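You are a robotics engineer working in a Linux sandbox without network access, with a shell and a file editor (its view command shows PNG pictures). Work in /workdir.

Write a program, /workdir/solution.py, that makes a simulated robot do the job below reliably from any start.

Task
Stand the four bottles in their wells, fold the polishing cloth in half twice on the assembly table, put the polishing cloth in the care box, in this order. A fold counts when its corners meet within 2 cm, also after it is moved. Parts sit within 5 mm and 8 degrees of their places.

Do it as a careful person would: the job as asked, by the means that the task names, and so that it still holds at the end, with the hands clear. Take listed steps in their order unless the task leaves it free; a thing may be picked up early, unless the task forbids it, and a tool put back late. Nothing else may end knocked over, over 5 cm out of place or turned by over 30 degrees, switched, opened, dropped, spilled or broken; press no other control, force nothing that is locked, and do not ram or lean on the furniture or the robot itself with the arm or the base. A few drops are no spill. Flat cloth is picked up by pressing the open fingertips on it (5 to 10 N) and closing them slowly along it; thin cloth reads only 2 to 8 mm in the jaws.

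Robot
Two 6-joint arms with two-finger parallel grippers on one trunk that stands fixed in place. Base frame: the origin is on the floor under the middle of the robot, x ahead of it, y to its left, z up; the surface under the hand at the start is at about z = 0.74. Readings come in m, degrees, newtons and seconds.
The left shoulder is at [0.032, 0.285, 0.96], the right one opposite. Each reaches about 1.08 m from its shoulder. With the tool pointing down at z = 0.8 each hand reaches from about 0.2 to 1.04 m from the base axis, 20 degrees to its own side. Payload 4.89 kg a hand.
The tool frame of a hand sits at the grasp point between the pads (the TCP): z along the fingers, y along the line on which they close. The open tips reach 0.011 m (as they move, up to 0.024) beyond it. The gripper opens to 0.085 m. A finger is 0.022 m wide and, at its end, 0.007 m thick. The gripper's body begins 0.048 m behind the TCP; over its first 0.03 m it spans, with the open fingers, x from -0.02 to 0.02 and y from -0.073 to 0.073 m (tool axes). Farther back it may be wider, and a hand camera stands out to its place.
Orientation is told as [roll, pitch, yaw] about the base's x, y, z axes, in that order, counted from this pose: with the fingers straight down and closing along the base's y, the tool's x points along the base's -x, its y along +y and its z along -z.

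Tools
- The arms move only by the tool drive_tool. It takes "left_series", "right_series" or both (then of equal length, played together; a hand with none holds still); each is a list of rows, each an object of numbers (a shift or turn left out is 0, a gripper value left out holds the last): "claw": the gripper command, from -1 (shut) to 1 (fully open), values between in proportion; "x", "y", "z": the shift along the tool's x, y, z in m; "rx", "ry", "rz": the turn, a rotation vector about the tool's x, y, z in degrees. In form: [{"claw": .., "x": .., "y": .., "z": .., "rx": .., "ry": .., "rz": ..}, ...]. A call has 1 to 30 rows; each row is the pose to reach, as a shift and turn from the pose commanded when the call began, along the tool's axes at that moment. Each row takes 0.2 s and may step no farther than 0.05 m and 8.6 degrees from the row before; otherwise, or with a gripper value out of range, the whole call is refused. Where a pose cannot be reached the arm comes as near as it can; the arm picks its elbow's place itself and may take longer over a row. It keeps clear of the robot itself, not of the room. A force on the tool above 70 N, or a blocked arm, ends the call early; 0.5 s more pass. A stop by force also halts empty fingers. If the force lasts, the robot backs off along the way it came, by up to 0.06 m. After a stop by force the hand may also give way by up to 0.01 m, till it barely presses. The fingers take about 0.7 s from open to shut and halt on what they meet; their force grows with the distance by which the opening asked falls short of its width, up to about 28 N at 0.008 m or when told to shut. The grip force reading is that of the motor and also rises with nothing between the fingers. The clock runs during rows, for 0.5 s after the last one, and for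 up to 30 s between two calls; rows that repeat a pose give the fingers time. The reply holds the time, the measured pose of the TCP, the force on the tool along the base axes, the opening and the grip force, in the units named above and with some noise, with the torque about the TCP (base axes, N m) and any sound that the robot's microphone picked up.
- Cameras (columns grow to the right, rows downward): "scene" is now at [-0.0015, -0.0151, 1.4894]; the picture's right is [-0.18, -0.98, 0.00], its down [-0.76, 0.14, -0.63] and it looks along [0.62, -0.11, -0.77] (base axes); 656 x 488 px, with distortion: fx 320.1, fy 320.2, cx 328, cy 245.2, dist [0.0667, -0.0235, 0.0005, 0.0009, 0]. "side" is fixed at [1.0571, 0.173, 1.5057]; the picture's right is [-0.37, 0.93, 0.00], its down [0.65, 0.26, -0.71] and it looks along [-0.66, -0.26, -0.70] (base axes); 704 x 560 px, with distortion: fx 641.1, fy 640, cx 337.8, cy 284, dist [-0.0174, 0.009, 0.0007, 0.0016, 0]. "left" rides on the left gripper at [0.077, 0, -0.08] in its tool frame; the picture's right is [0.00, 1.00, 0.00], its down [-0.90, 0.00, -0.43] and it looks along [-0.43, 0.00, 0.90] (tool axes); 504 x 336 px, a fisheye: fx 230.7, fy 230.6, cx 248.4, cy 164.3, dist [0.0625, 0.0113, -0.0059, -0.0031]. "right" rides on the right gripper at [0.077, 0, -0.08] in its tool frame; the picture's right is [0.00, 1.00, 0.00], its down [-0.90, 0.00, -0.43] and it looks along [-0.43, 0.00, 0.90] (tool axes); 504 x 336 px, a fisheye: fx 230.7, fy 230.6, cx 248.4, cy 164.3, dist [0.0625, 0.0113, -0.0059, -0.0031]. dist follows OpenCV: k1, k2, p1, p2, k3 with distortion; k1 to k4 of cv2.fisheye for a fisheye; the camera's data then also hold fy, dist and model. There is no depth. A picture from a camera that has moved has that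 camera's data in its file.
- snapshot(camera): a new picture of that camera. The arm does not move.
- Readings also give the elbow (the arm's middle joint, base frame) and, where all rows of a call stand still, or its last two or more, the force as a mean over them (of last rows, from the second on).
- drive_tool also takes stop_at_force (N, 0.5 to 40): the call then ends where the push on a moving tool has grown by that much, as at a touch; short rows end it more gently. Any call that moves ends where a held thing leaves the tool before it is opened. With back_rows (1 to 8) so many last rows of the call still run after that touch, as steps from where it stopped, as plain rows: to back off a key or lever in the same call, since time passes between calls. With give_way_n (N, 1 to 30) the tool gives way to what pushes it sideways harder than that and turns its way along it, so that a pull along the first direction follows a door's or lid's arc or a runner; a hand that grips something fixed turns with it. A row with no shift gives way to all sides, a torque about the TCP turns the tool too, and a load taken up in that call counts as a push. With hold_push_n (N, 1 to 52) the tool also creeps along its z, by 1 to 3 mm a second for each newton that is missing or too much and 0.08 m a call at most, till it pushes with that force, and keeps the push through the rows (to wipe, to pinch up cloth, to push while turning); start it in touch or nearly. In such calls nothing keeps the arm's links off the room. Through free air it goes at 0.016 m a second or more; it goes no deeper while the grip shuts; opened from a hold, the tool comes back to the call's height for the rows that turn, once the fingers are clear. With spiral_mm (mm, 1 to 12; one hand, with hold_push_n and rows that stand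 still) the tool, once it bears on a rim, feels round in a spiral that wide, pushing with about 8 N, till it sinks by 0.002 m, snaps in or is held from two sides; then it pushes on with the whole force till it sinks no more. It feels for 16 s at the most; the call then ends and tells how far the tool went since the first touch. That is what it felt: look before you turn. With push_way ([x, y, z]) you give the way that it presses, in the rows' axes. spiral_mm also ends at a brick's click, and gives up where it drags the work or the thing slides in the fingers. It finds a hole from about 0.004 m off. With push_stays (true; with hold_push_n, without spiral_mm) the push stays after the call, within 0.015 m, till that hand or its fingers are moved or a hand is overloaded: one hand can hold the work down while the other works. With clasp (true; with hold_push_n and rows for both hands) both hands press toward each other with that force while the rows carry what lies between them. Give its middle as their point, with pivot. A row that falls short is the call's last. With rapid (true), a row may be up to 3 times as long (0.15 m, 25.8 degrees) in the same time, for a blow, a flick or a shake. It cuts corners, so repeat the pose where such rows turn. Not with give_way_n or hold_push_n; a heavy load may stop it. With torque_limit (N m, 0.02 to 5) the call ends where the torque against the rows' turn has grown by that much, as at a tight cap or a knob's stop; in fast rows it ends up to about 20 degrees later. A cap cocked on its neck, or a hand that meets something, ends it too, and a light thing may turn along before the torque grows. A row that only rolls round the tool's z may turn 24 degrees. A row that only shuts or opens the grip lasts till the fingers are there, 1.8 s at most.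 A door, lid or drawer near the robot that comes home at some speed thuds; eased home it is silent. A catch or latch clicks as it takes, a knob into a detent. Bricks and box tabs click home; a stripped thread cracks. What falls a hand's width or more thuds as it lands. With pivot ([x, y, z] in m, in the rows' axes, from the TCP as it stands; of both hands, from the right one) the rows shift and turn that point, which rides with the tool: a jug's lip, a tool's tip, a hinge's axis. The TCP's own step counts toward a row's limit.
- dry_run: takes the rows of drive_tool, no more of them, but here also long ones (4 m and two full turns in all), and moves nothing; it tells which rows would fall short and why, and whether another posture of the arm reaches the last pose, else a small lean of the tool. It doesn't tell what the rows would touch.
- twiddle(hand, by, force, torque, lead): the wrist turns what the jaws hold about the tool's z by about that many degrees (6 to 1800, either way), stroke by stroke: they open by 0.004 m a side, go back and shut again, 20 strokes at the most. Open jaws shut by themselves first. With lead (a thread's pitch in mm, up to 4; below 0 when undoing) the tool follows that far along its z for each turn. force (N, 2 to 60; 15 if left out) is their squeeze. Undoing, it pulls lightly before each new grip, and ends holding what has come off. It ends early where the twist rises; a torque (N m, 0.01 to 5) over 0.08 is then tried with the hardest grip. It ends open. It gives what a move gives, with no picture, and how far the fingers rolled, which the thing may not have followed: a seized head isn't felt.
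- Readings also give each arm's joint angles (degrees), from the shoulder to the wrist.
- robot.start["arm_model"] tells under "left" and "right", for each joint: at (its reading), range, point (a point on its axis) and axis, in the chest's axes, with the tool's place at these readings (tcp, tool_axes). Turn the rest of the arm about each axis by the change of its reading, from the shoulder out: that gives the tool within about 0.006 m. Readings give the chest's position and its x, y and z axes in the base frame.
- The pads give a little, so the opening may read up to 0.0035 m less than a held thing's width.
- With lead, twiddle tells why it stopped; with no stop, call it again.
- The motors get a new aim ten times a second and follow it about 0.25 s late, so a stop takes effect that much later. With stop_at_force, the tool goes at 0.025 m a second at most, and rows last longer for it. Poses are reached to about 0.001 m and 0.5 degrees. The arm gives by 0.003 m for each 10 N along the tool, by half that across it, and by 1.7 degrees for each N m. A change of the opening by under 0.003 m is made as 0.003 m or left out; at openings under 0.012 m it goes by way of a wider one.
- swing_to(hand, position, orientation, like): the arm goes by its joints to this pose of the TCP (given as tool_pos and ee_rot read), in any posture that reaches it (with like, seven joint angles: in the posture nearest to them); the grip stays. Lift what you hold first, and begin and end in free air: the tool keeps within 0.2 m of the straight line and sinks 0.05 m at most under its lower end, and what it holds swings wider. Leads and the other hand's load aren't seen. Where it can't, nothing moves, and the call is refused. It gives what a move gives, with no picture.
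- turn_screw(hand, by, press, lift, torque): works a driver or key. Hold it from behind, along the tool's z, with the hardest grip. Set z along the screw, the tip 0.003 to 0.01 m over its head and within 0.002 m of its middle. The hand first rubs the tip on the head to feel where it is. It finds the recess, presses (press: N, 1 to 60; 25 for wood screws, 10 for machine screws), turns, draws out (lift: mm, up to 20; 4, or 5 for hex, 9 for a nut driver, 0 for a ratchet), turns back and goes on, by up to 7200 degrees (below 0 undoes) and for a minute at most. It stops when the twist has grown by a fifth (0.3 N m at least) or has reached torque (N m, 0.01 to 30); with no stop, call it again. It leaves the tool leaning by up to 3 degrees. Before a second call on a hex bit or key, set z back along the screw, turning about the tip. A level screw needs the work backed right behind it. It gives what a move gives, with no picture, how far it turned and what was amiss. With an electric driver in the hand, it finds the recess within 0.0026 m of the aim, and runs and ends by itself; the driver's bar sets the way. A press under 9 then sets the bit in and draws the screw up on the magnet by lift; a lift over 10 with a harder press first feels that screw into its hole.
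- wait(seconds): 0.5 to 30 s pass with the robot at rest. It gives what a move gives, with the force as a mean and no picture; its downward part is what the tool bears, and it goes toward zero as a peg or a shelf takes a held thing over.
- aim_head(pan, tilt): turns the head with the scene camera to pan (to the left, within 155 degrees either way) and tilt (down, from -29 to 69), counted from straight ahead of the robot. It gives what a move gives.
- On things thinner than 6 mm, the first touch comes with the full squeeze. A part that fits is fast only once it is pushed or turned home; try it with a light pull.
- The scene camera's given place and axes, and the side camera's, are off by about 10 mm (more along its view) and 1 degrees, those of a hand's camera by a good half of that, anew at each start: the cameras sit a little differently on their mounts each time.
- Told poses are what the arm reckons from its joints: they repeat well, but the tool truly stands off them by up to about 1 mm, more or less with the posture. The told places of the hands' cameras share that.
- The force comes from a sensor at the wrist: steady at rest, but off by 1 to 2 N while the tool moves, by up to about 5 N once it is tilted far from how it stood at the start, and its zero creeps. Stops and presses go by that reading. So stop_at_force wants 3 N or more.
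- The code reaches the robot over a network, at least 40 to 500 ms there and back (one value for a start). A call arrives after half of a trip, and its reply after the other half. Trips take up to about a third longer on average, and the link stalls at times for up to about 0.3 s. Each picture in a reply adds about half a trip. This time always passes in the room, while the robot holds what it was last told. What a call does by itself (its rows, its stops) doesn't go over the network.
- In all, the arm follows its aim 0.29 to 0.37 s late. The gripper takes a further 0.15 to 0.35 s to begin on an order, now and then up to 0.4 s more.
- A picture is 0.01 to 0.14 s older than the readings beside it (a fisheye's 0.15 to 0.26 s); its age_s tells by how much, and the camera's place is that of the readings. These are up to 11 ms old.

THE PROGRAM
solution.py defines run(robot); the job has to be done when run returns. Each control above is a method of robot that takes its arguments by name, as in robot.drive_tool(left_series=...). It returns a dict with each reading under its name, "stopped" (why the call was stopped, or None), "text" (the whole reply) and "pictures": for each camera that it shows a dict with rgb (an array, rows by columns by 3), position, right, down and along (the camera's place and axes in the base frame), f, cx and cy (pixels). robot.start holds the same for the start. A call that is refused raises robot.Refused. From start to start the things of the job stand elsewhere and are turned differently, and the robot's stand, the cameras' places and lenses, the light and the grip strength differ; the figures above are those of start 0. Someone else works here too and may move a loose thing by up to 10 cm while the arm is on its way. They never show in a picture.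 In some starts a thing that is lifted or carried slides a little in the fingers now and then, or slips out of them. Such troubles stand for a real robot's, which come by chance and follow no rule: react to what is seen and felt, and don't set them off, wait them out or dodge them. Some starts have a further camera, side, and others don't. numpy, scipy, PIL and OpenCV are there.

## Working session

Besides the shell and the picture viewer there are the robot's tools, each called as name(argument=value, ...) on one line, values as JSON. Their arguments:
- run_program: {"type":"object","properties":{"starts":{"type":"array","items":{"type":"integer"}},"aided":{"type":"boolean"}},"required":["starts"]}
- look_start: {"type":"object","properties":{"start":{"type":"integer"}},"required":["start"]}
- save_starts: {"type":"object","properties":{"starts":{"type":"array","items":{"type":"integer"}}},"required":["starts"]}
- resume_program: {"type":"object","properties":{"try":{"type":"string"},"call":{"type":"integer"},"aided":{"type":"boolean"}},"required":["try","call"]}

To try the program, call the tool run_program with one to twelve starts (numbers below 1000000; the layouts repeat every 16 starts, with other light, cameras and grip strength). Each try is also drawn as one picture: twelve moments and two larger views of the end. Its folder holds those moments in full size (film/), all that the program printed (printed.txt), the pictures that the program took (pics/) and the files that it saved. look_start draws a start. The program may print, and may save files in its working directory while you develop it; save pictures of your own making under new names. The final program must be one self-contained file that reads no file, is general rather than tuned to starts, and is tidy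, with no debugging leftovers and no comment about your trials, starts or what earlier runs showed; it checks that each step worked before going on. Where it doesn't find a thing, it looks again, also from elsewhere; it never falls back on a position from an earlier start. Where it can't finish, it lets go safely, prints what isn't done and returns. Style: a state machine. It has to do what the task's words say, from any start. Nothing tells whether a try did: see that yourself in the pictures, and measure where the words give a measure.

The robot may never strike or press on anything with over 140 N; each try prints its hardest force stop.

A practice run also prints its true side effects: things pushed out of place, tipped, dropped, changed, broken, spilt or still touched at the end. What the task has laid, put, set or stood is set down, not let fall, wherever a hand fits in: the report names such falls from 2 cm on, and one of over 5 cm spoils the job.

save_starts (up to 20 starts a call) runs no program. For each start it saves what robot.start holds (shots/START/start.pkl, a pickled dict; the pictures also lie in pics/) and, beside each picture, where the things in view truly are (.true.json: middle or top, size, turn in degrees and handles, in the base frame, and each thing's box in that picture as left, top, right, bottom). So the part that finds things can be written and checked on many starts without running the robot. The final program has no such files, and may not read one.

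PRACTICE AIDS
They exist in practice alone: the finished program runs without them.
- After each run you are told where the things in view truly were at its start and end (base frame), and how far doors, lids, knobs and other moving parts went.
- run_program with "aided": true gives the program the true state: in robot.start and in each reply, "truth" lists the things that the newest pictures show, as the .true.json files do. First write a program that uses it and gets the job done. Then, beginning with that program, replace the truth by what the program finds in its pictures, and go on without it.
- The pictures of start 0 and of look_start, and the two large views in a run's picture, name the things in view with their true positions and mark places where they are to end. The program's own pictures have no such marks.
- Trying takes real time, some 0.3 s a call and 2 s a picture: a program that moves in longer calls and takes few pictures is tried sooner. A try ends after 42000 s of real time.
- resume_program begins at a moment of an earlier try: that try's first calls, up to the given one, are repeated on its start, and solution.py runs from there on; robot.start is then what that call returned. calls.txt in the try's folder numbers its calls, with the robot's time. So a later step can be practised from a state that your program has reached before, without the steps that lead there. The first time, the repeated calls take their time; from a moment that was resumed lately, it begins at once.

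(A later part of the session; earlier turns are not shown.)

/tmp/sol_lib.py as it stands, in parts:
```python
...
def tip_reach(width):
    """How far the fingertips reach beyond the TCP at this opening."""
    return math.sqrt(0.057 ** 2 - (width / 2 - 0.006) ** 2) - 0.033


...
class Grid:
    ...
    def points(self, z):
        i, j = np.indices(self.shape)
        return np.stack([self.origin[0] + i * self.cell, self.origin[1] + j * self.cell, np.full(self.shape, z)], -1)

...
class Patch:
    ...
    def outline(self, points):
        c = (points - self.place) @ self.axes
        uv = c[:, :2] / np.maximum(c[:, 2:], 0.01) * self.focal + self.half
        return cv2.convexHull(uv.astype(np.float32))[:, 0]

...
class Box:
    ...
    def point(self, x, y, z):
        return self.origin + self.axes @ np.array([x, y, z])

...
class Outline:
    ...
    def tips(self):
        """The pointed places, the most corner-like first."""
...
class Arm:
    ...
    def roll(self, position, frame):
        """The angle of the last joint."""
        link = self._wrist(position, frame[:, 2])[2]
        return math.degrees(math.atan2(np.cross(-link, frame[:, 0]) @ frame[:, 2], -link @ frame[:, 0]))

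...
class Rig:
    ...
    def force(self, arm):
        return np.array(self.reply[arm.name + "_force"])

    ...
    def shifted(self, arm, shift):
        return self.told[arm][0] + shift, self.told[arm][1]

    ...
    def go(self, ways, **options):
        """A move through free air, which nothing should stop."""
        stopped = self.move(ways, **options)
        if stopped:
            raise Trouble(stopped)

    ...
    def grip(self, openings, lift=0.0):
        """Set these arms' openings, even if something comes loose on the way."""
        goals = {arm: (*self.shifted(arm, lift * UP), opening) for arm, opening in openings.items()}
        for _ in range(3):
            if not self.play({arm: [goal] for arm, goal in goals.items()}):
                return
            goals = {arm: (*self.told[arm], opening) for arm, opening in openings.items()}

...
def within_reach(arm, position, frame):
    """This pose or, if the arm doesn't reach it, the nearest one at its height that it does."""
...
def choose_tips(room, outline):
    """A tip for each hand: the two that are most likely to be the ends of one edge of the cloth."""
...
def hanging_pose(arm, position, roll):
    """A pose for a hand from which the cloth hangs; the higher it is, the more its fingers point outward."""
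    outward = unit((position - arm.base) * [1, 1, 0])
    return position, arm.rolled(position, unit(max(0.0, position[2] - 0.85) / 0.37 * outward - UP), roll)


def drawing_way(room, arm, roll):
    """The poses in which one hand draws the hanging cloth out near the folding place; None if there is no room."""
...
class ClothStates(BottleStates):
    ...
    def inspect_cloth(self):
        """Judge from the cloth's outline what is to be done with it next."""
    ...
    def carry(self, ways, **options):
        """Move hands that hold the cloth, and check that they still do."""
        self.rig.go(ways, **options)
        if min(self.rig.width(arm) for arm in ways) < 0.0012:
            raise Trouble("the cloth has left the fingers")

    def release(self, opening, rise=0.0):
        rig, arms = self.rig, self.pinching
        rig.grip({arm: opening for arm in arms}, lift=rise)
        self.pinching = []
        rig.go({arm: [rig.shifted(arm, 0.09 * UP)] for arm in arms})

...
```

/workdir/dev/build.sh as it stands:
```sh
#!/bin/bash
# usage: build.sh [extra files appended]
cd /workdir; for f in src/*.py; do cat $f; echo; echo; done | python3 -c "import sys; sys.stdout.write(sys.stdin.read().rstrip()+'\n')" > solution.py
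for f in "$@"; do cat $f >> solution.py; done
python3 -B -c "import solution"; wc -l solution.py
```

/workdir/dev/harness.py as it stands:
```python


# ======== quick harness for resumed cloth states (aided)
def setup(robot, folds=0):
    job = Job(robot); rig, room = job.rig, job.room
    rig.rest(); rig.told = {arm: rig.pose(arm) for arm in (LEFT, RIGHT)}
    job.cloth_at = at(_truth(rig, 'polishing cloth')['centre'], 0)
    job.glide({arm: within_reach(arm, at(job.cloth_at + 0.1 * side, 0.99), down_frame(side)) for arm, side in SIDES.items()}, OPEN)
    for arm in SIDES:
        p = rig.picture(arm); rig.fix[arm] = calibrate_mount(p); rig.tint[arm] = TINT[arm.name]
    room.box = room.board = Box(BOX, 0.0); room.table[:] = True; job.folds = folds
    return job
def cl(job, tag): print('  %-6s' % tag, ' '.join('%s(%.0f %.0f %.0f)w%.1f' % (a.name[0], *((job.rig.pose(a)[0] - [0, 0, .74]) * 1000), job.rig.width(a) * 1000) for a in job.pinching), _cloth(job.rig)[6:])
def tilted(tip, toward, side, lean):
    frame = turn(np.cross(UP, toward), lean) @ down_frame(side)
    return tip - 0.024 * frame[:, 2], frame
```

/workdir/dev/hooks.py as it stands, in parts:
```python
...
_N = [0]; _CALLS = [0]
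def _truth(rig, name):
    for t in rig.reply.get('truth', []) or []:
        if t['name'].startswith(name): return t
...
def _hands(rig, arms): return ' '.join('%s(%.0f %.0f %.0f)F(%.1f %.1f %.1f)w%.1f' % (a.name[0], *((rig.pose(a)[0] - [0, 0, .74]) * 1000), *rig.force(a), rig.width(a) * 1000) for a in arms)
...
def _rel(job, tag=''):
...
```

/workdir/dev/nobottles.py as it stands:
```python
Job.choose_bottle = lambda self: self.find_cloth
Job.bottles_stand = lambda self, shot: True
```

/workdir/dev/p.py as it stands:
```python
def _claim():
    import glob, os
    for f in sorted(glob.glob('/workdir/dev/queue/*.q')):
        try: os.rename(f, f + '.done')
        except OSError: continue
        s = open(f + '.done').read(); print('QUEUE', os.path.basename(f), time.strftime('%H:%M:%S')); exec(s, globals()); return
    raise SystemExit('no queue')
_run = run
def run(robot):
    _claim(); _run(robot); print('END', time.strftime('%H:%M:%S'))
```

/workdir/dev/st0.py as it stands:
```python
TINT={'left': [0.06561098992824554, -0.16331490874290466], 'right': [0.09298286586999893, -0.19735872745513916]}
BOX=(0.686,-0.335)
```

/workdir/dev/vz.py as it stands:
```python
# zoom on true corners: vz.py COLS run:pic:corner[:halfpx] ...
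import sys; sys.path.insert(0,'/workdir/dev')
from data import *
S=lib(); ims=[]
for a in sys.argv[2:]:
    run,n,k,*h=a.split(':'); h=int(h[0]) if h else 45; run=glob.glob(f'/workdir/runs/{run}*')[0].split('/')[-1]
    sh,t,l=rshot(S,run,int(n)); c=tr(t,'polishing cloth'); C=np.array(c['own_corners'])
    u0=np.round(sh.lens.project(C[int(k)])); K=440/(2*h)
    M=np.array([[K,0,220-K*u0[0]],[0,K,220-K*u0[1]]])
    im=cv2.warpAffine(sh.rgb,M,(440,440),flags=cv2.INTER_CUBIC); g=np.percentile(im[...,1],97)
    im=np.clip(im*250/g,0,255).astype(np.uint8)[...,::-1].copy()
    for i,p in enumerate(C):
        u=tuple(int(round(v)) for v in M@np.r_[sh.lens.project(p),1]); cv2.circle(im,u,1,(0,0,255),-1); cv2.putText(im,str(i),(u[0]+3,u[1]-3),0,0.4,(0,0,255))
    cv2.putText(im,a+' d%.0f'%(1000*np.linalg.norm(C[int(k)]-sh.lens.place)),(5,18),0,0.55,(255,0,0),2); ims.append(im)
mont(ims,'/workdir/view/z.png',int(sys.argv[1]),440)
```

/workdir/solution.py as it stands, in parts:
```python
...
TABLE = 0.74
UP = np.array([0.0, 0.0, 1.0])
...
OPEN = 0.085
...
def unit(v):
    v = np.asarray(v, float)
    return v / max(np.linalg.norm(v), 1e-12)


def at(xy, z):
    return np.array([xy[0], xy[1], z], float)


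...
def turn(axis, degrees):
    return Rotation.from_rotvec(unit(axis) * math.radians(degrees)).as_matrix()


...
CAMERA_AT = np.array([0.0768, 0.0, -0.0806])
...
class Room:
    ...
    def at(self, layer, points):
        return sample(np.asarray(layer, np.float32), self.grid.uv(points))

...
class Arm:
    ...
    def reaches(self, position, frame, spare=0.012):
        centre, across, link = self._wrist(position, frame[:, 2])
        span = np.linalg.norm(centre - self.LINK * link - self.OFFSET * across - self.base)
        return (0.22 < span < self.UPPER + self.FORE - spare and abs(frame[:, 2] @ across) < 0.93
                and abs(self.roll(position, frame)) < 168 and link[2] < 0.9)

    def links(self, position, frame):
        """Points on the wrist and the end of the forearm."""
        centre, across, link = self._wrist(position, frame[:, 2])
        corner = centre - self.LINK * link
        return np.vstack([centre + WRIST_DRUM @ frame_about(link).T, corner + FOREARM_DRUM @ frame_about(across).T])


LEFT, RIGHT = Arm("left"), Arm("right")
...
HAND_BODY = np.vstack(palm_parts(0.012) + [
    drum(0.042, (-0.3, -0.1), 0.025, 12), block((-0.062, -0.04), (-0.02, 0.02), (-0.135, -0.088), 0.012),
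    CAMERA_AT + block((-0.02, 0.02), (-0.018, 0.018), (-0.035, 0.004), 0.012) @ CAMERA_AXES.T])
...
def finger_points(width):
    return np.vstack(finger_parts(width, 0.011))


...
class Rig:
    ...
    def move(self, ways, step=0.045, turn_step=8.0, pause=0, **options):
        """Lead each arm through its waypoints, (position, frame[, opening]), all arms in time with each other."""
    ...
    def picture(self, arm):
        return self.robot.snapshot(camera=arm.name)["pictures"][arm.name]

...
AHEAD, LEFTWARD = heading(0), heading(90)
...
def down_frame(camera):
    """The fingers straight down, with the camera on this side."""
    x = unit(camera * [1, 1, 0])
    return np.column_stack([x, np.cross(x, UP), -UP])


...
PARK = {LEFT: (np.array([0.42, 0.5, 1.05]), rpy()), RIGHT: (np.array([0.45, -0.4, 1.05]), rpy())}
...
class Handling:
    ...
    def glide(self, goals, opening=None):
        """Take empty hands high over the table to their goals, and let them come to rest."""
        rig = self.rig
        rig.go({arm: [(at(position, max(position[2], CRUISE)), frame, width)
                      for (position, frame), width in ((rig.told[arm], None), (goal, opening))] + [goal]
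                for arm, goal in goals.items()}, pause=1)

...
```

View /workdir/view/z.png

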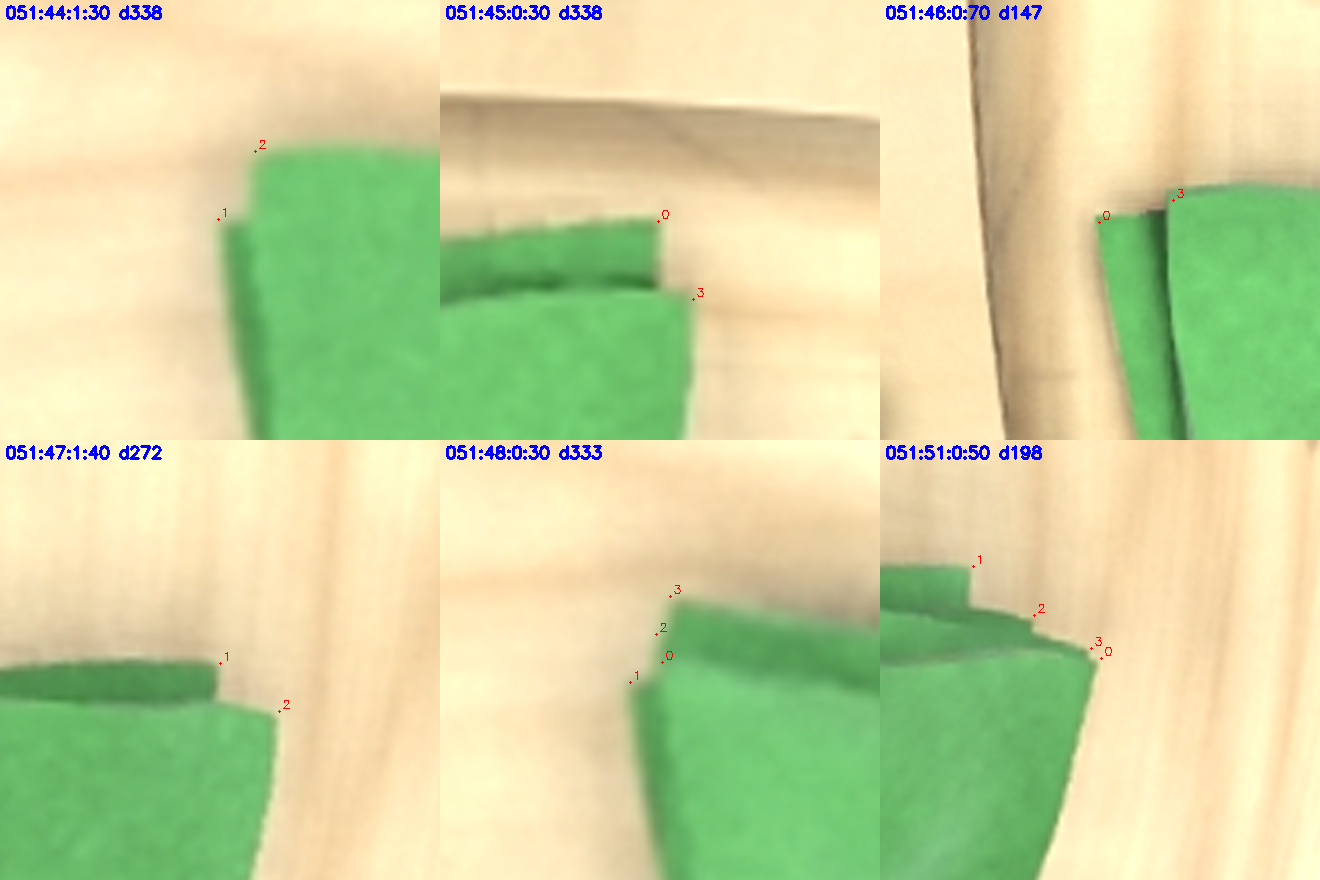

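```bash
cd /workdir; cat > dev/e14.py <<'EOF'
def view_pose(corner, out, side, back, aside, height, lean):
    frame = turn(np.cross(UP, out), lean) @ down_frame(out)
    return at(corner + back * out + aside * side, TABLE + height) - frame @ CAMERA_AT, frame
VIEWS = [(0, 0, 0.15, 0), (0.11, 0, 0.1, 20), (0.12, 0.0, 0.07, 40), (0.11, 0.05, 0.07, 40)]
def views(job, ends, out, vs=None):
    for v in vs or VIEWS:
        goals = {arm: view_pose(c, out, s, *v) for arm, (c, s) in ends.items()}
        ok = all(arm.reaches(*g) for arm, g in goals.items())
        print('   view', v, ok, 'pic', _N[0] + 1)
        if not ok: continue
        job.rig.move({arm: [(*g, OPEN)] for arm, g in goals.items()}, pause=2)
        for arm in goals: job.rig.picture(arm)
def run(robot):
    job = setup(robot, 2); rig = job.rig; _rel(job, 'before')
    c = at(np.mean(_truth(rig, 'polishing cloth')['own_corners'], 0), 0)
    job.glide({RIGHT: PARK[RIGHT], LEFT: view_pose(c, -AHEAD, LEFTWARD, *VIEWS[0])})
    views(job, {LEFT: (c, LEFTWARD)}, -AHEAD)
    job.glide({LEFT: view_pose(c, LEFTWARD, -AHEAD, *VIEWS[1])})
    views(job, {LEFT: (c, -AHEAD)}, LEFTWARD, VIEWS[1:])
    d = unit(LEFTWARD - AHEAD)
    job.glide({LEFT: view_pose(c, d, -AHEAD, *VIEWS[1])})
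    views(job, {LEFT: (c, -AHEAD)}, d, VIEWS[1:3]); _rel(job, 'after')
EOF
dev/build.sh dev/hooks.py dev/nobottles.py dev/harness.py dev/st0.py dev/e14.py; python3 -B - <<'EOF'
import sys; sys.path.insert(0,'/workdir')
from solution import *
for v in VIEWS:
    p,f=view_pose(np.array([.45,.25,0]),-AHEAD,LEFTWARD,*v)
    B=p+HAND_BODY@f.T; F=p+finger_points(0.085)@f.T
    print(v,p,f[:,2],B[:,2].min()-TABLE,F[:,2].min()-TABLE,LEFT.reaches(p,f),LEFT.links(p,f)[:,2].min()-TABLE)
EOF
```

```text
2261 solution.py
(0, 0, 0.15, 0) [0.5268 0.25   0.8094] [ 0.  0. -1.] 0.11740000000000006 0.05861929648806452 True 0.2614000000000001
(0.11, 0, 0.1, 20) [0.4397 0.25   0.7905] [ 0.342   0.     -0.9397] 0.08435576370165399 0.03663515265843831 True 0.18384659441613493
(0.12, 0.0, 0.07, 40) [0.4406 0.25   0.7976] [ 0.6428  0.     -0.766 ] 0.05196105318522648 0.042293744583753234 False 0.11227102216139784
(0.11, 0.05, 0.07, 40) [0.4506 0.3    0.7976] [ 0.6428  0.     -0.766 ] 0.05196105318522648 0.042293744583753234 False 0.11137496021190485
```

```bash
cd /workdir; python3 - <<'EOF'
s=open('dev/e14.py').read()
s=s.replace('''    job.glide({RIGHT: PARK[RIGHT], LEFT: view_pose(c, -AHEAD, LEFTWARD, *VIEWS[0])})
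    views(job, {LEFT: (c, LEFTWARD)}, -AHEAD)
    job.glide({LEFT: view_pose(c, LEFTWARD, -AHEAD, *VIEWS[1])})
''','''    job.glide({LEFT: PARK[LEFT]}); job.glide({RIGHT: view_pose(c, -AHEAD, LEFTWARD, *VIEWS[0])})
    views(job, {RIGHT: (c, LEFTWARD)}, -AHEAD)
    job.glide({RIGHT: PARK[RIGHT]}); job.glide({LEFT: view_pose(c, LEFTWARD, -AHEAD, *VIEWS[1])})
''')
open('dev/e14.py','w').write(s)
EOF
dev/build.sh dev/hooks.py dev/nobottles.py dev/harness.py dev/st0.py dev/e14.py; python3 -B - <<'EOF'
import sys; sys.path.insert(0,'/workdir')
from solution import *
for v in VIEWS:
    print(v,[RIGHT.reaches(*view_pose(np.array([x,y,0]),-AHEAD,LEFTWARD,*v)) for x,y in((.455,.255),(.36,.1),(.56,.33),(.41,.33),(.52,.1))],[LEFT.reaches(*view_pose(np.array([x,y,0]),-AHEAD,LEFTWARD,*v)) for x,y in((.455,.255),(.36,.1),(.56,.33),(.41,.33),(.52,.1))])
EOF
```

```text
2261 solution.py
(0, 0, 0.15, 0) [np.True_, np.True_, np.False_, np.True_, np.True_] [np.True_, np.True_, np.True_, np.True_, np.True_]
(0.11, 0, 0.1, 20) [np.True_, np.True_, np.True_, np.True_, np.True_] [np.True_, np.True_, np.True_, np.False_, np.True_]
(0.12, 0.0, 0.07, 40) [np.True_, np.True_, np.True_, np.True_, np.True_] [np.False_, np.True_, np.True_, np.False_, np.True_]
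(0.11, 0.05, 0.07, 40) [np.True_, np.True_, np.True_, np.True_, np.True_] [np.False_, np.False_, np.True_, np.False_, np.True_]
```

resume_program(try="040_start0", call=127, aided=true)

```text
start 0: the program ran to its end; ended at 255 s after 25 calls; force stops 0; side effects: none; picture: runs/052_start0/film.png
truly, at the start (base frame, m): sealer bottle middle [0.554, -0.173, 0.806], turned 78.0 degrees; cleaner bottle middle [0.687, -0.127, 0.814], turned -17.0 degrees; polish bottle middle [0.613, -0.171, 0.799], turned -77.0 degrees; filler bottle middle [0.471, -0.179, 0.793], turned 16.0 degrees; polishing cloth middle [0.538, 0.115, 0.765], its own corners [[0.608, 0.18, 0.744], [0.549, 0.093, 0.742], [0.456, 0.205, 0.744], [0.628, 0.05, 0.751]], 20% lying open; assembly table top [0.76, -0.14, 0.74], turned -90.0 degrees; care box top [0.534, -0.335, 0.756], turned -90.0 degrees; care box middle [0.57, -0.335, 0.774], turned -90.0 degrees; care kit board middle [0.57, -0.28, 0.746], turned -90.0 degrees
truly, at the end (base frame, m): sealer bottle middle [0.687, -0.253, 0.81], turned 118.0 degrees; cleaner bottle middle [0.687, -0.312, 0.818], turned -6.0 degrees; polish bottle middle [0.687, -0.371, 0.803], turned -87.0 degrees; filler bottle middle [0.687, -0.421, 0.797], turned 26.0 degrees; polishing cloth middle [0.531, 0.177, 0.752], its own corners [[0.45, 0.246, 0.766], [0.456, 0.25, 0.743], [0.455, 0.25, 0.749], [0.459, 0.262, 0.757]], 28% lying open; assembly table top [0.76, -0.14, 0.74], turned -90.0 degrees; care box top [0.534, -0.335, 0.756], turned -90.0 degrees; care box middle [0.57, -0.335, 0.774], turned -90.0 degrees; care kit board middle [0.57, -0.28, 0.746], turned -90.0 degrees; blue tile middle [0.475, 0.23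, 0.444], turned -177.0 degrees; blue tile middle [0.475, 0.15, 0.444], turned -93.0 degrees
  == before c0-c1 [-6. -4. 23.] c3-c1 [ 3. 12. 14.] c2-c1 [-1.  0.  6.] max 18 CLOTH (450 246 26) (456 250 3) (455 250 9) (459 262 17) open 0.28 top 0.778
   view (0, 0, 0.15, 0) True pic 3
   view (0.11, 0, 0.1, 20) True pic 4
   view (0.12, 0.0, 0.07, 40) True pic 5
   view (0.11, 0.05, 0.07, 40) True pic 6
   view (0.11, 0, 0.1, 20) True pic 7
   view (0.12, 0.0, 0.07, 40) True pic 8
   view (0.11, 0.05, 0.07, 40) True pic 9
   view (0.11, 0, 0.1, 20) True pic 10
   view (0.12, 0.0, 0.07, 40) False pic 11
  == after c0-c1 [-6. -4. 23.] c3-c1 [ 3. 12. 14.] c2-c1 [-1.  0.  6.] max 18 CLOTH (450 246 26) (456 250 3) (455 250 9) (459 262 17) open 0.28 top 0.778
```

```bash
cd /workdir; python3 dev/vz.py 4 052:3:1:55 052:4:1:55 052:5:1:55 052:6:1:55 052:7:1:55 052:8:1:55 052:9:1:55 052:10:1:55
```

```text
(no output)
```

View /workdir/view/z.png

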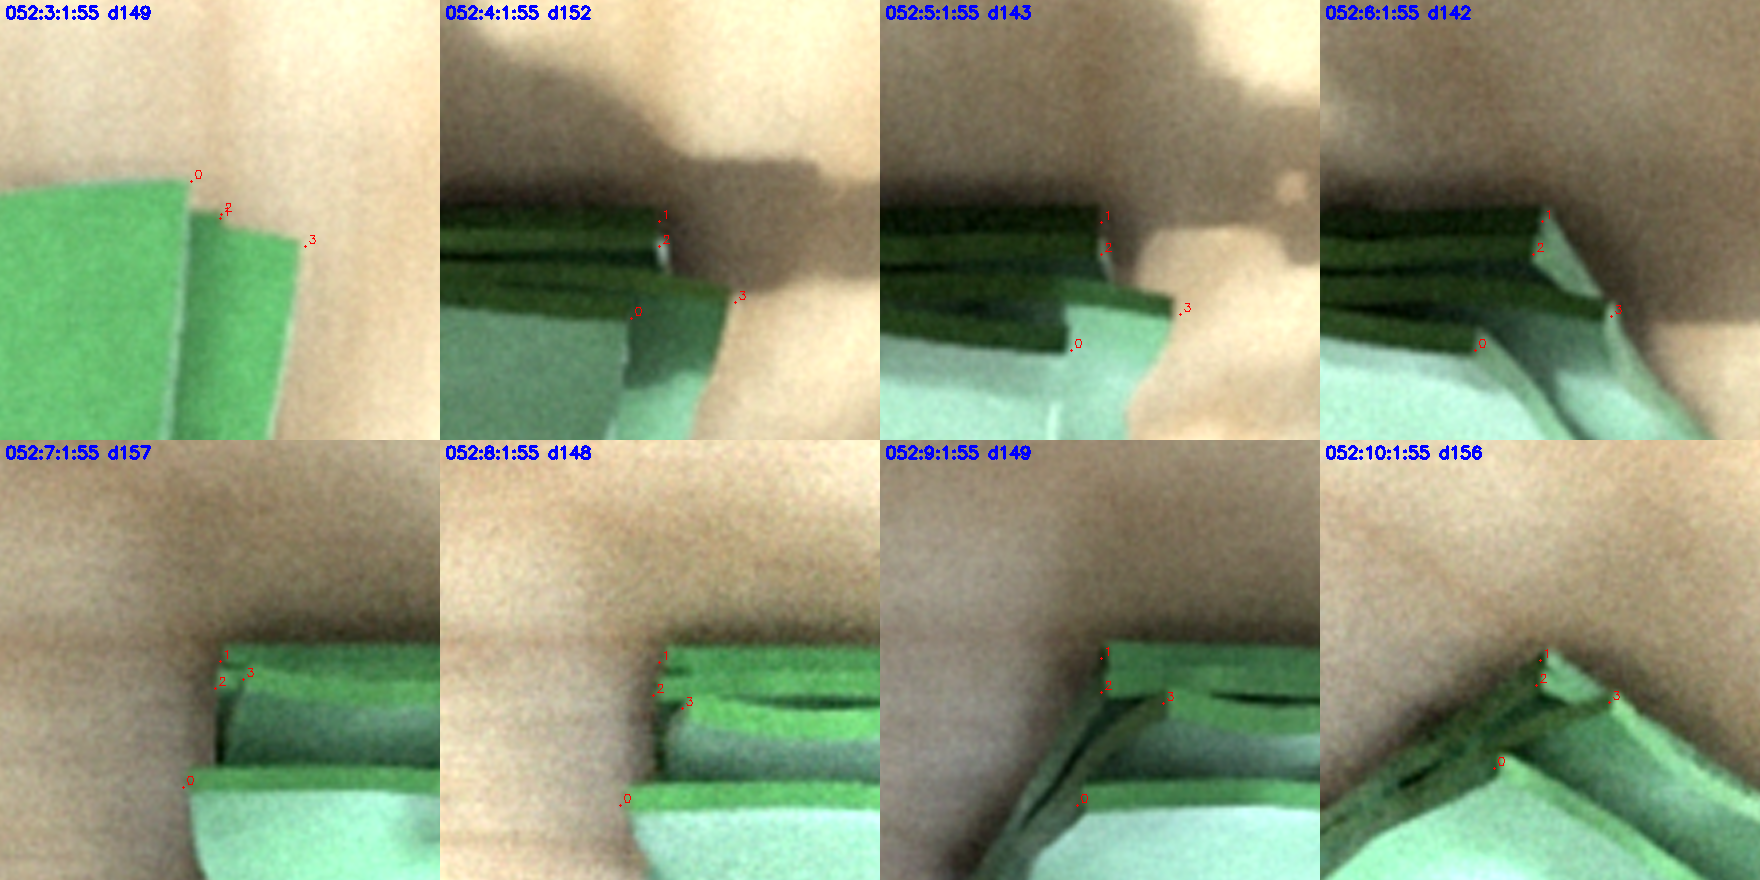

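```bash
cd /workdir; cat > dev/e15.py <<'EOF'
def top_pinch(job, arm, inset, width, newtons, across=True):
    rig = job.rig; C = np.array(_truth(rig, 'polishing cloth')['own_corners']); c = C[np.argmax(C[:, 2])]
    out = unit(LEFTWARD - AHEAD); frame = down_frame(out if across else turn(UP, -90) @ out)
    spot = at(c - inset * out, TABLE + 0.045 + tip_reach(width))
    job.glide({arm: (spot, frame)}, width)
    rig.move({arm: [(spot - 0.05 * UP, frame)]}, step=0.004, stop_at_force=3)
    for _ in range(3):
        f = rig.force(arm)[2]
        rig.move({arm: [rig.shifted(arm, np.clip((f - newtons) / 1000, -0.003, 0.003) * UP)]}, pause=1); print('  press', _hands(rig, [arm]))
        if abs(rig.force(arm)[2] - newtons) < 0.5: break
    job.pinching = [arm]; rig.grip({arm: 0.0}, lift=tip_reach(0) - tip_reach(width)); cl(job, 'shut')
    rig.go({arm: [rig.shifted(arm, 0.06 * UP)]}); cl(job, 'lift')
def draw(job, arm):
    rig = job.rig; position, roll = rig.told[arm][0], arm.roll(*rig.told[arm])
    way = drawing_way(job.room, arm, roll); print('way', way[0][0], way[-1][0])
    job.carry({arm: [within_reach(arm, *hanging_pose(arm, at(position, z), roll)) for z in (0.85, 1.0, way[0][0][2])] + way[:1]}, pause=4)
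    job.carry({arm: way[1:]}); job.release(0.04, rise=0.004)
    job.cloth_at = (way[0][0] + way[-1][0]) * [0.5, 0.5, 0]
def real_table(job):
    P = job.room.grid.points(TABLE); job.room.table = (abs(P[..., 0] - 0.76) < 0.39) & (abs(P[..., 1] + 0.14) < 0.75)
def run(robot):
    job = setup(robot, 2); real_table(job); _rel(job, 'before'); job.glide({RIGHT: PARK[RIGHT]}); PROG(job)
EOF
cat > dev/queue/i1.q <<'EOF'
def PROG(job):
    top_pinch(job, LEFT, 0.035, 0.03, 2.0); draw(job, LEFT); job.folds = 0; s = job.inspect_cloth(); print(s.__name__, choose_tips(job.room, job.outline) is not None, [((t.point[:2]*1000).round(), round(t.sharpness,2)) for t in job.outline.tips()])
EOF
dev/build.sh dev/hooks.py dev/nobottles.py dev/harness.py dev/st0.py dev/e15.py dev/p.py
```

```text
2271 solution.py
```

resume_program(try="040_start0", call=127, aided=true)

```text
start 0: the program ran to its end; ended at 255 s after 22 calls; force stops 0; side effects: none; picture: runs/053_start0/film.png
truly, at the start (base frame, m): sealer bottle middle [0.554, -0.173, 0.806], turned 78.0 degrees; cleaner bottle middle [0.687, -0.127, 0.814], turned -17.0 degrees; polish bottle middle [0.613, -0.171, 0.799], turned -77.0 degrees; filler bottle middle [0.471, -0.179, 0.793], turned 16.0 degrees; polishing cloth middle [0.538, 0.115, 0.765], its own corners [[0.608, 0.18, 0.744], [0.549, 0.093, 0.742], [0.456, 0.205, 0.744], [0.628, 0.05, 0.751]], 20% lying open; assembly table top [0.76, -0.14, 0.74], turned -90.0 degrees; care box top [0.534, -0.335, 0.756], turned -90.0 degrees; care box middle [0.57, -0.335, 0.774], turned -90.0 degrees; care kit board middle [0.57, -0.28, 0.746], turned -90.0 degrees
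truly, at the end (base frame, m): sealer bottle middle [0.687, -0.253, 0.81], turned 118.0 degrees; cleaner bottle middle [0.687, -0.312, 0.818], turned -6.0 degrees; polish bottle middle [0.687, -0.371, 0.803], turned -87.0 degrees; filler bottle middle [0.687, -0.421, 0.797], turned 26.0 degrees; polishing cloth middle [0.649, 0.043, 0.751], its own corners [[0.589, -0.172, 0.759], [0.564, 0.073, 0.743], [0.725, 0.23, 0.752], [0.526, 0.097, 0.757]], 46% lying open; assembly table top [0.76, -0.14, 0.74], turned -90.0 degrees; care box top [0.534, -0.335, 0.756], turned -90.0 degrees; care kit board middle [0.57, -0.28, 0.746], turned -90.0 degrees; care box middle [0.57, -0.335, 0.774], turned -90.0 degrees
QUEUE i1.q 17:45:48
  == before c0-c1 [-6. -4. 23.] c3-c1 [ 3. 12. 14.] c2-c1 [-1.  0.  6.] max 18 CLOTH (450 246 26) (456 250 3) (455 250 9) (459 262 17) open 0.28 top 0.778
      play {'stop_at_force': 3} l(476 222 39)F(0.1 0.4 1.3)w29.6 stopped in row 10 (left hand): the force on the tool changed by as muc
  press l(476 222 39)F(0.3 0.1 1.4)w29.6
  press l(476 222 38)F(-0.3 -0.3 3.1)w30.0
  press l(476 222 39)F(-0.2 0.0 1.9)w29.6
  shut   l(476 222 39)w4.0 (451 241 31) (454 248 3) (452 251 8) (459 260 14) open 0.26 top 0.777
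  lift   l(475 222 99)w4.0 (450 241 91) (454 251 3) (452 253 8) (456 262 16) open 0.26 top 0.831
way [0.615 0.365 1.22 ] [ 0.615 -0.115  0.775]
    carry call 13 pic 2 l(615 365 480)F(1.8 -0.2 -0.2)w3.6 CLOTH (601 377 453) (629 341 216) (688 306 91) (606 368 225) open 0.12 top 1.225
    carry call 14 pic 2 l(616 -115 43)F(1.4 6.5 18.1)w3.6 CLOTH (606 -87 34) (564 76 3) (726 230 12) (527 101 18) open 0.44 top 0.789
    release call 16 pic 2  CLOTH (589 -173 19) (564 73 3) (725 230 12) (526 97 17) open 0.46 top 0.788
[  450 real, t 247.1, call 16, pic 2] inspect_cloth 
    seen None area 0.0433 CLOTH (589 -172 19) (564 73 3) (725 230 12) (526 97 17) open 0.46 top 0.788
spread_cloth True [(array([ 595., -171.]), np.float64(1.27)), (array([731., 232.]), np.float64(1.03)), (array([531.,  98.]), np.float64(0.91))]
END 17:53:40
```

```bash
cd /workdir && ls && wc -l src/*.py && cat dev/build.sh && cat src/75_clothplan.py
```

```text
dev
pics
runs
shots
solution.py
src
start0
view
   157 src/10_geometry.py
   117 src/20_gripper.py
    71 src/30_shot.py
   353 src/40_bottles.py
   187 src/50_box.py
   101 src/55_cloth.py
   164 src/60_motion.py
   182 src/70_plan.py
   124 src/75_clothplan.py
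   288 src/80_job.py
   302 src/85_clothjob.py
    73 src/99_run.py
  2119 total
#!/bin/bash
# usage: build.sh [extra files appended]
cd /workdir; for f in src/*.py; do cat $f; echo; echo; done | python3 -c "import sys; sys.stdout.write(sys.stdin.read().rstrip()+'\n')" > solution.py
for f in "$@"; do cat $f >> solution.py; done
python3 -B -c "import solution"; wc -l solution.py
# ---------------------------------------------------------------- planning with the cloth

AHEAD, LEFTWARD = heading(0), heading(90)
SIDES = {LEFT: LEFTWARD, RIGHT: -LEFTWARD}
TIP_OPENING = 0.046
# The hands' way as they draw the hanging cloth out: ahead of its later middle, and up.
LAYING = [(-0.235, 1.05), (-0.18, 0.975), (-0.07, 0.875), (0.06, 0.79), (0.115, 0.772)]
# The cloth's depth and width after no, one and two folds.
SHAPES = [(0.314, 0.318), (0.158, 0.32), (0.162, 0.158)]
# The outer fingertip's way in a fold: its share of the way, its height and the hand's lean.
RISING = [(0.06, 0.038, 6), (0.25, 0.093, 6), (0.5, 0.117, 6)]
SINKING = [(0.78, 0.09, 6), (0.88, 0.062, 6), (0.96, 0.027, 8)]
# Its way as it draws the folded cloth off the table: outward and up. Then in the box: leftward of the middle and up.
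PEELING = [(0.015, 0.04, 5), (0.05, 0.085, 30)]
STOWING = [(0.16, 0.075, 35), (0.09, 0.075, 35), (0.04, 0.07, 35), (0.0, 0.06, 30), (-0.03, 0.042, 20)]
# One hand's way as it draws the cloth out by a tip: along the way, from the middle of the folding place, and up.
DRAWING = [(-0.27, 1.22), (-0.22, 1.12), (-0.1, 0.98), (0.06, 0.84), (0.21, 0.775)]
PIN_LEAN = 10


class Pinch:
    """How an edge of so many layers is pinched, and how it is laid down again.

    The outer fingertip comes to rest at the height pin, with a flap of cloth beyond it that falls flat."""

    def __init__(self, width, lean, inset, thickness, flap, pin, opening):
        self.width, self.lean, self.inset, self.thickness = width, lean, inset, thickness
        self.flap, self.pin, self.opening = flap, pin, opening


PINCHES = [Pinch(width=0.036, lean=6, inset=0.047, thickness=(0.0015, 0.009), flap=0.031, pin=0.006, opening=0.05),
           Pinch(width=0.048, lean=8, inset=0.06, thickness=(0.005, 0.017), flap=0.055, pin=0.016, opening=0.068),
           Pinch(width=0.054, lean=13, inset=0.078, thickness=(0.008, 0.03), flap=0.044, pin=0.024, opening=0.058)]


def folds_of(corners):
    """The number of folds that fits an oblong of this size; None if none does."""
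    for folds, shape in enumerate(SHAPES):
        if corners is not None and np.abs(sides_of(corners) - 2 * list(shape)).max() < 0.024:
            return folds
    return None


def down_frame(camera):
    """The fingers straight down, with the camera on this side."""
    x = unit(camera * [1, 1, 0])
    return np.column_stack([x, np.cross(x, UP), -UP])


def finger_pose(point, out, camera, lean, width):
    """The pose in which the fingers close along out, with the outer one's tip at the point and, by lean, the lower."""
    along = np.cross(UP, out)
    frame = turn(along, lean) @ down_frame(along * np.sign(along @ camera))
    return point - tip_reach(width) * frame[:, 2] - width / 2 * np.sign(frame[:, 1] @ out) * frame[:, 1], frame


def edge_pose(point, out, camera, pinch):
    """The pose that presses one fingertip on the table just outside an edge, and the other on the cloth."""
    tip = at(point + 0.005 * out, TABLE + 0.007 * math.sin(math.radians(pinch.lean)) - 0.004)
    return finger_pose(tip, out, camera, pinch.lean, pinch.width)


def tip_pose(room, arm, tip, outward):
    """The pose in which the arm pinches a tip and can then turn it outward; None if there is none."""
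    spot = tip.point - 0.018 * tip.out
    floor = room.support(spot + finger_points(TIP_OPENING)[:, [1]] * np.cross(UP, tip.out))
    position = at(spot, np.nan_to_num(floor, nan=TABLE).max() + tip_reach(TIP_OPENING) - 0.001)
    for swing in (0, 10, -10, 20, -20, 30, -30):
        frame = down_frame(turn(UP, swing) @ tip.out)
        twist = arm.roll(position, frame) - arm.roll(position, down_frame(outward))
        if arm.reaches(position, frame) and arm.reaches(position + 0.1 * UP, frame, 0.004) and abs(twist) < 150 \
                and clearance(room, arm, (position + 0.006 * UP, frame), TIP_OPENING, cloth=False) > 0.002:
            return position, frame
    return None


def choose_tips(room, outline):
    """A tip for each hand: the two that are most likely to be the ends of one edge of the cloth."""
    tips, best = outline.tips()[:7], (2.2, None)
    for a in tips:
        for b in tips:
            span = np.linalg.norm(a.point - b.point)
            side = unit(a.point - b.point)
            merit = min(a.sharpness, 1.05) + min(b.sharpness, 1.05) + 3 * span + 0.1 * side[1] + 0.02 * (a.point + b.point)[0]
            if 0.15 < span < CLOTH + 0.012 and side[1] > -0.1 and merit > best[0]:
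                poses = {LEFT: tip_pose(room, LEFT, a, LEFTWARD), RIGHT: tip_pose(room, RIGHT, b, -LEFTWARD)}
                if None not in poses.values() and np.linalg.norm(poses[LEFT][0] - poses[RIGHT][0]) > 0.15:
                    best = merit, {LEFT: a, RIGHT: b}
    return best[1]


def folding_place(room):
    """The middle of a bare part of the table where both arms reach the open cloth, in line with the box if it can be."""
    points = room.grid.points(TABLE)
    bare = room.table & (room.clutter == 0) & (room.board.off_board(points) > 0.004) & (room.box.outside(points) > 0.06)
    spots = points[ndimage.minimum_filter(bare, int((CLOTH + 0.065) / room.grid.cell), mode="constant")] * [1, 1, 0]
    if not len(spots):
        raise Trouble("no room on the table to spread the cloth")
    cost = np.linalg.norm((spots - room.box.floor - CLOTH / 4 * AHEAD) * [2, 1, 0], axis=1)
    for arm, side in SIDES.items():
        cost += 10 * np.maximum(np.linalg.norm((spots + 0.16 * AHEAD + 0.11 * side - arm.base)[:, :2], axis=1) - 0.86, 0)
    return spots[np.argmin(cost)]


def hanging_pose(arm, position, roll):
    """A pose for a hand from which the cloth hangs; the higher it is, the more its fingers point outward."""
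    outward = unit((position - arm.base) * [1, 1, 0])
    return position, arm.rolled(position, unit(max(0.0, position[2] - 0.85) / 0.37 * outward - UP), roll)


def drawing_way(room, arm, roll):
    """The poses in which one hand draws the hanging cloth out near the folding place; None if there is no room."""
    place, points = folding_place(room), room.grid.points(TABLE)
    bare = room.table & (room.clutter == 0) & (room.box.outside(points) > 0)
    bare = ndimage.distance_transform_edt(bare) * room.grid.cell
    options = [(np.linalg.norm(shift) + 0.15 * abs(heading(way)[0]), place + shift, heading(way))
               for shift in Grid((0, 0), 0.18, 0.03).points(0.0).reshape(-1, 3) for way in range(-180, 180, 30)]
    for _, middle, way in sorted(options, key=lambda option: option[0]):
        spots = np.array([at(middle + along * way, z) for along, z in DRAWING])
        if room.at(bare, spots).min() > 0.09:
            poses = [hanging_pose(arm, spot, roll) for spot in spots]
            if all(arm.reaches(*pose, spare=0.03) for pose in poses):
                return poses
    return None
```

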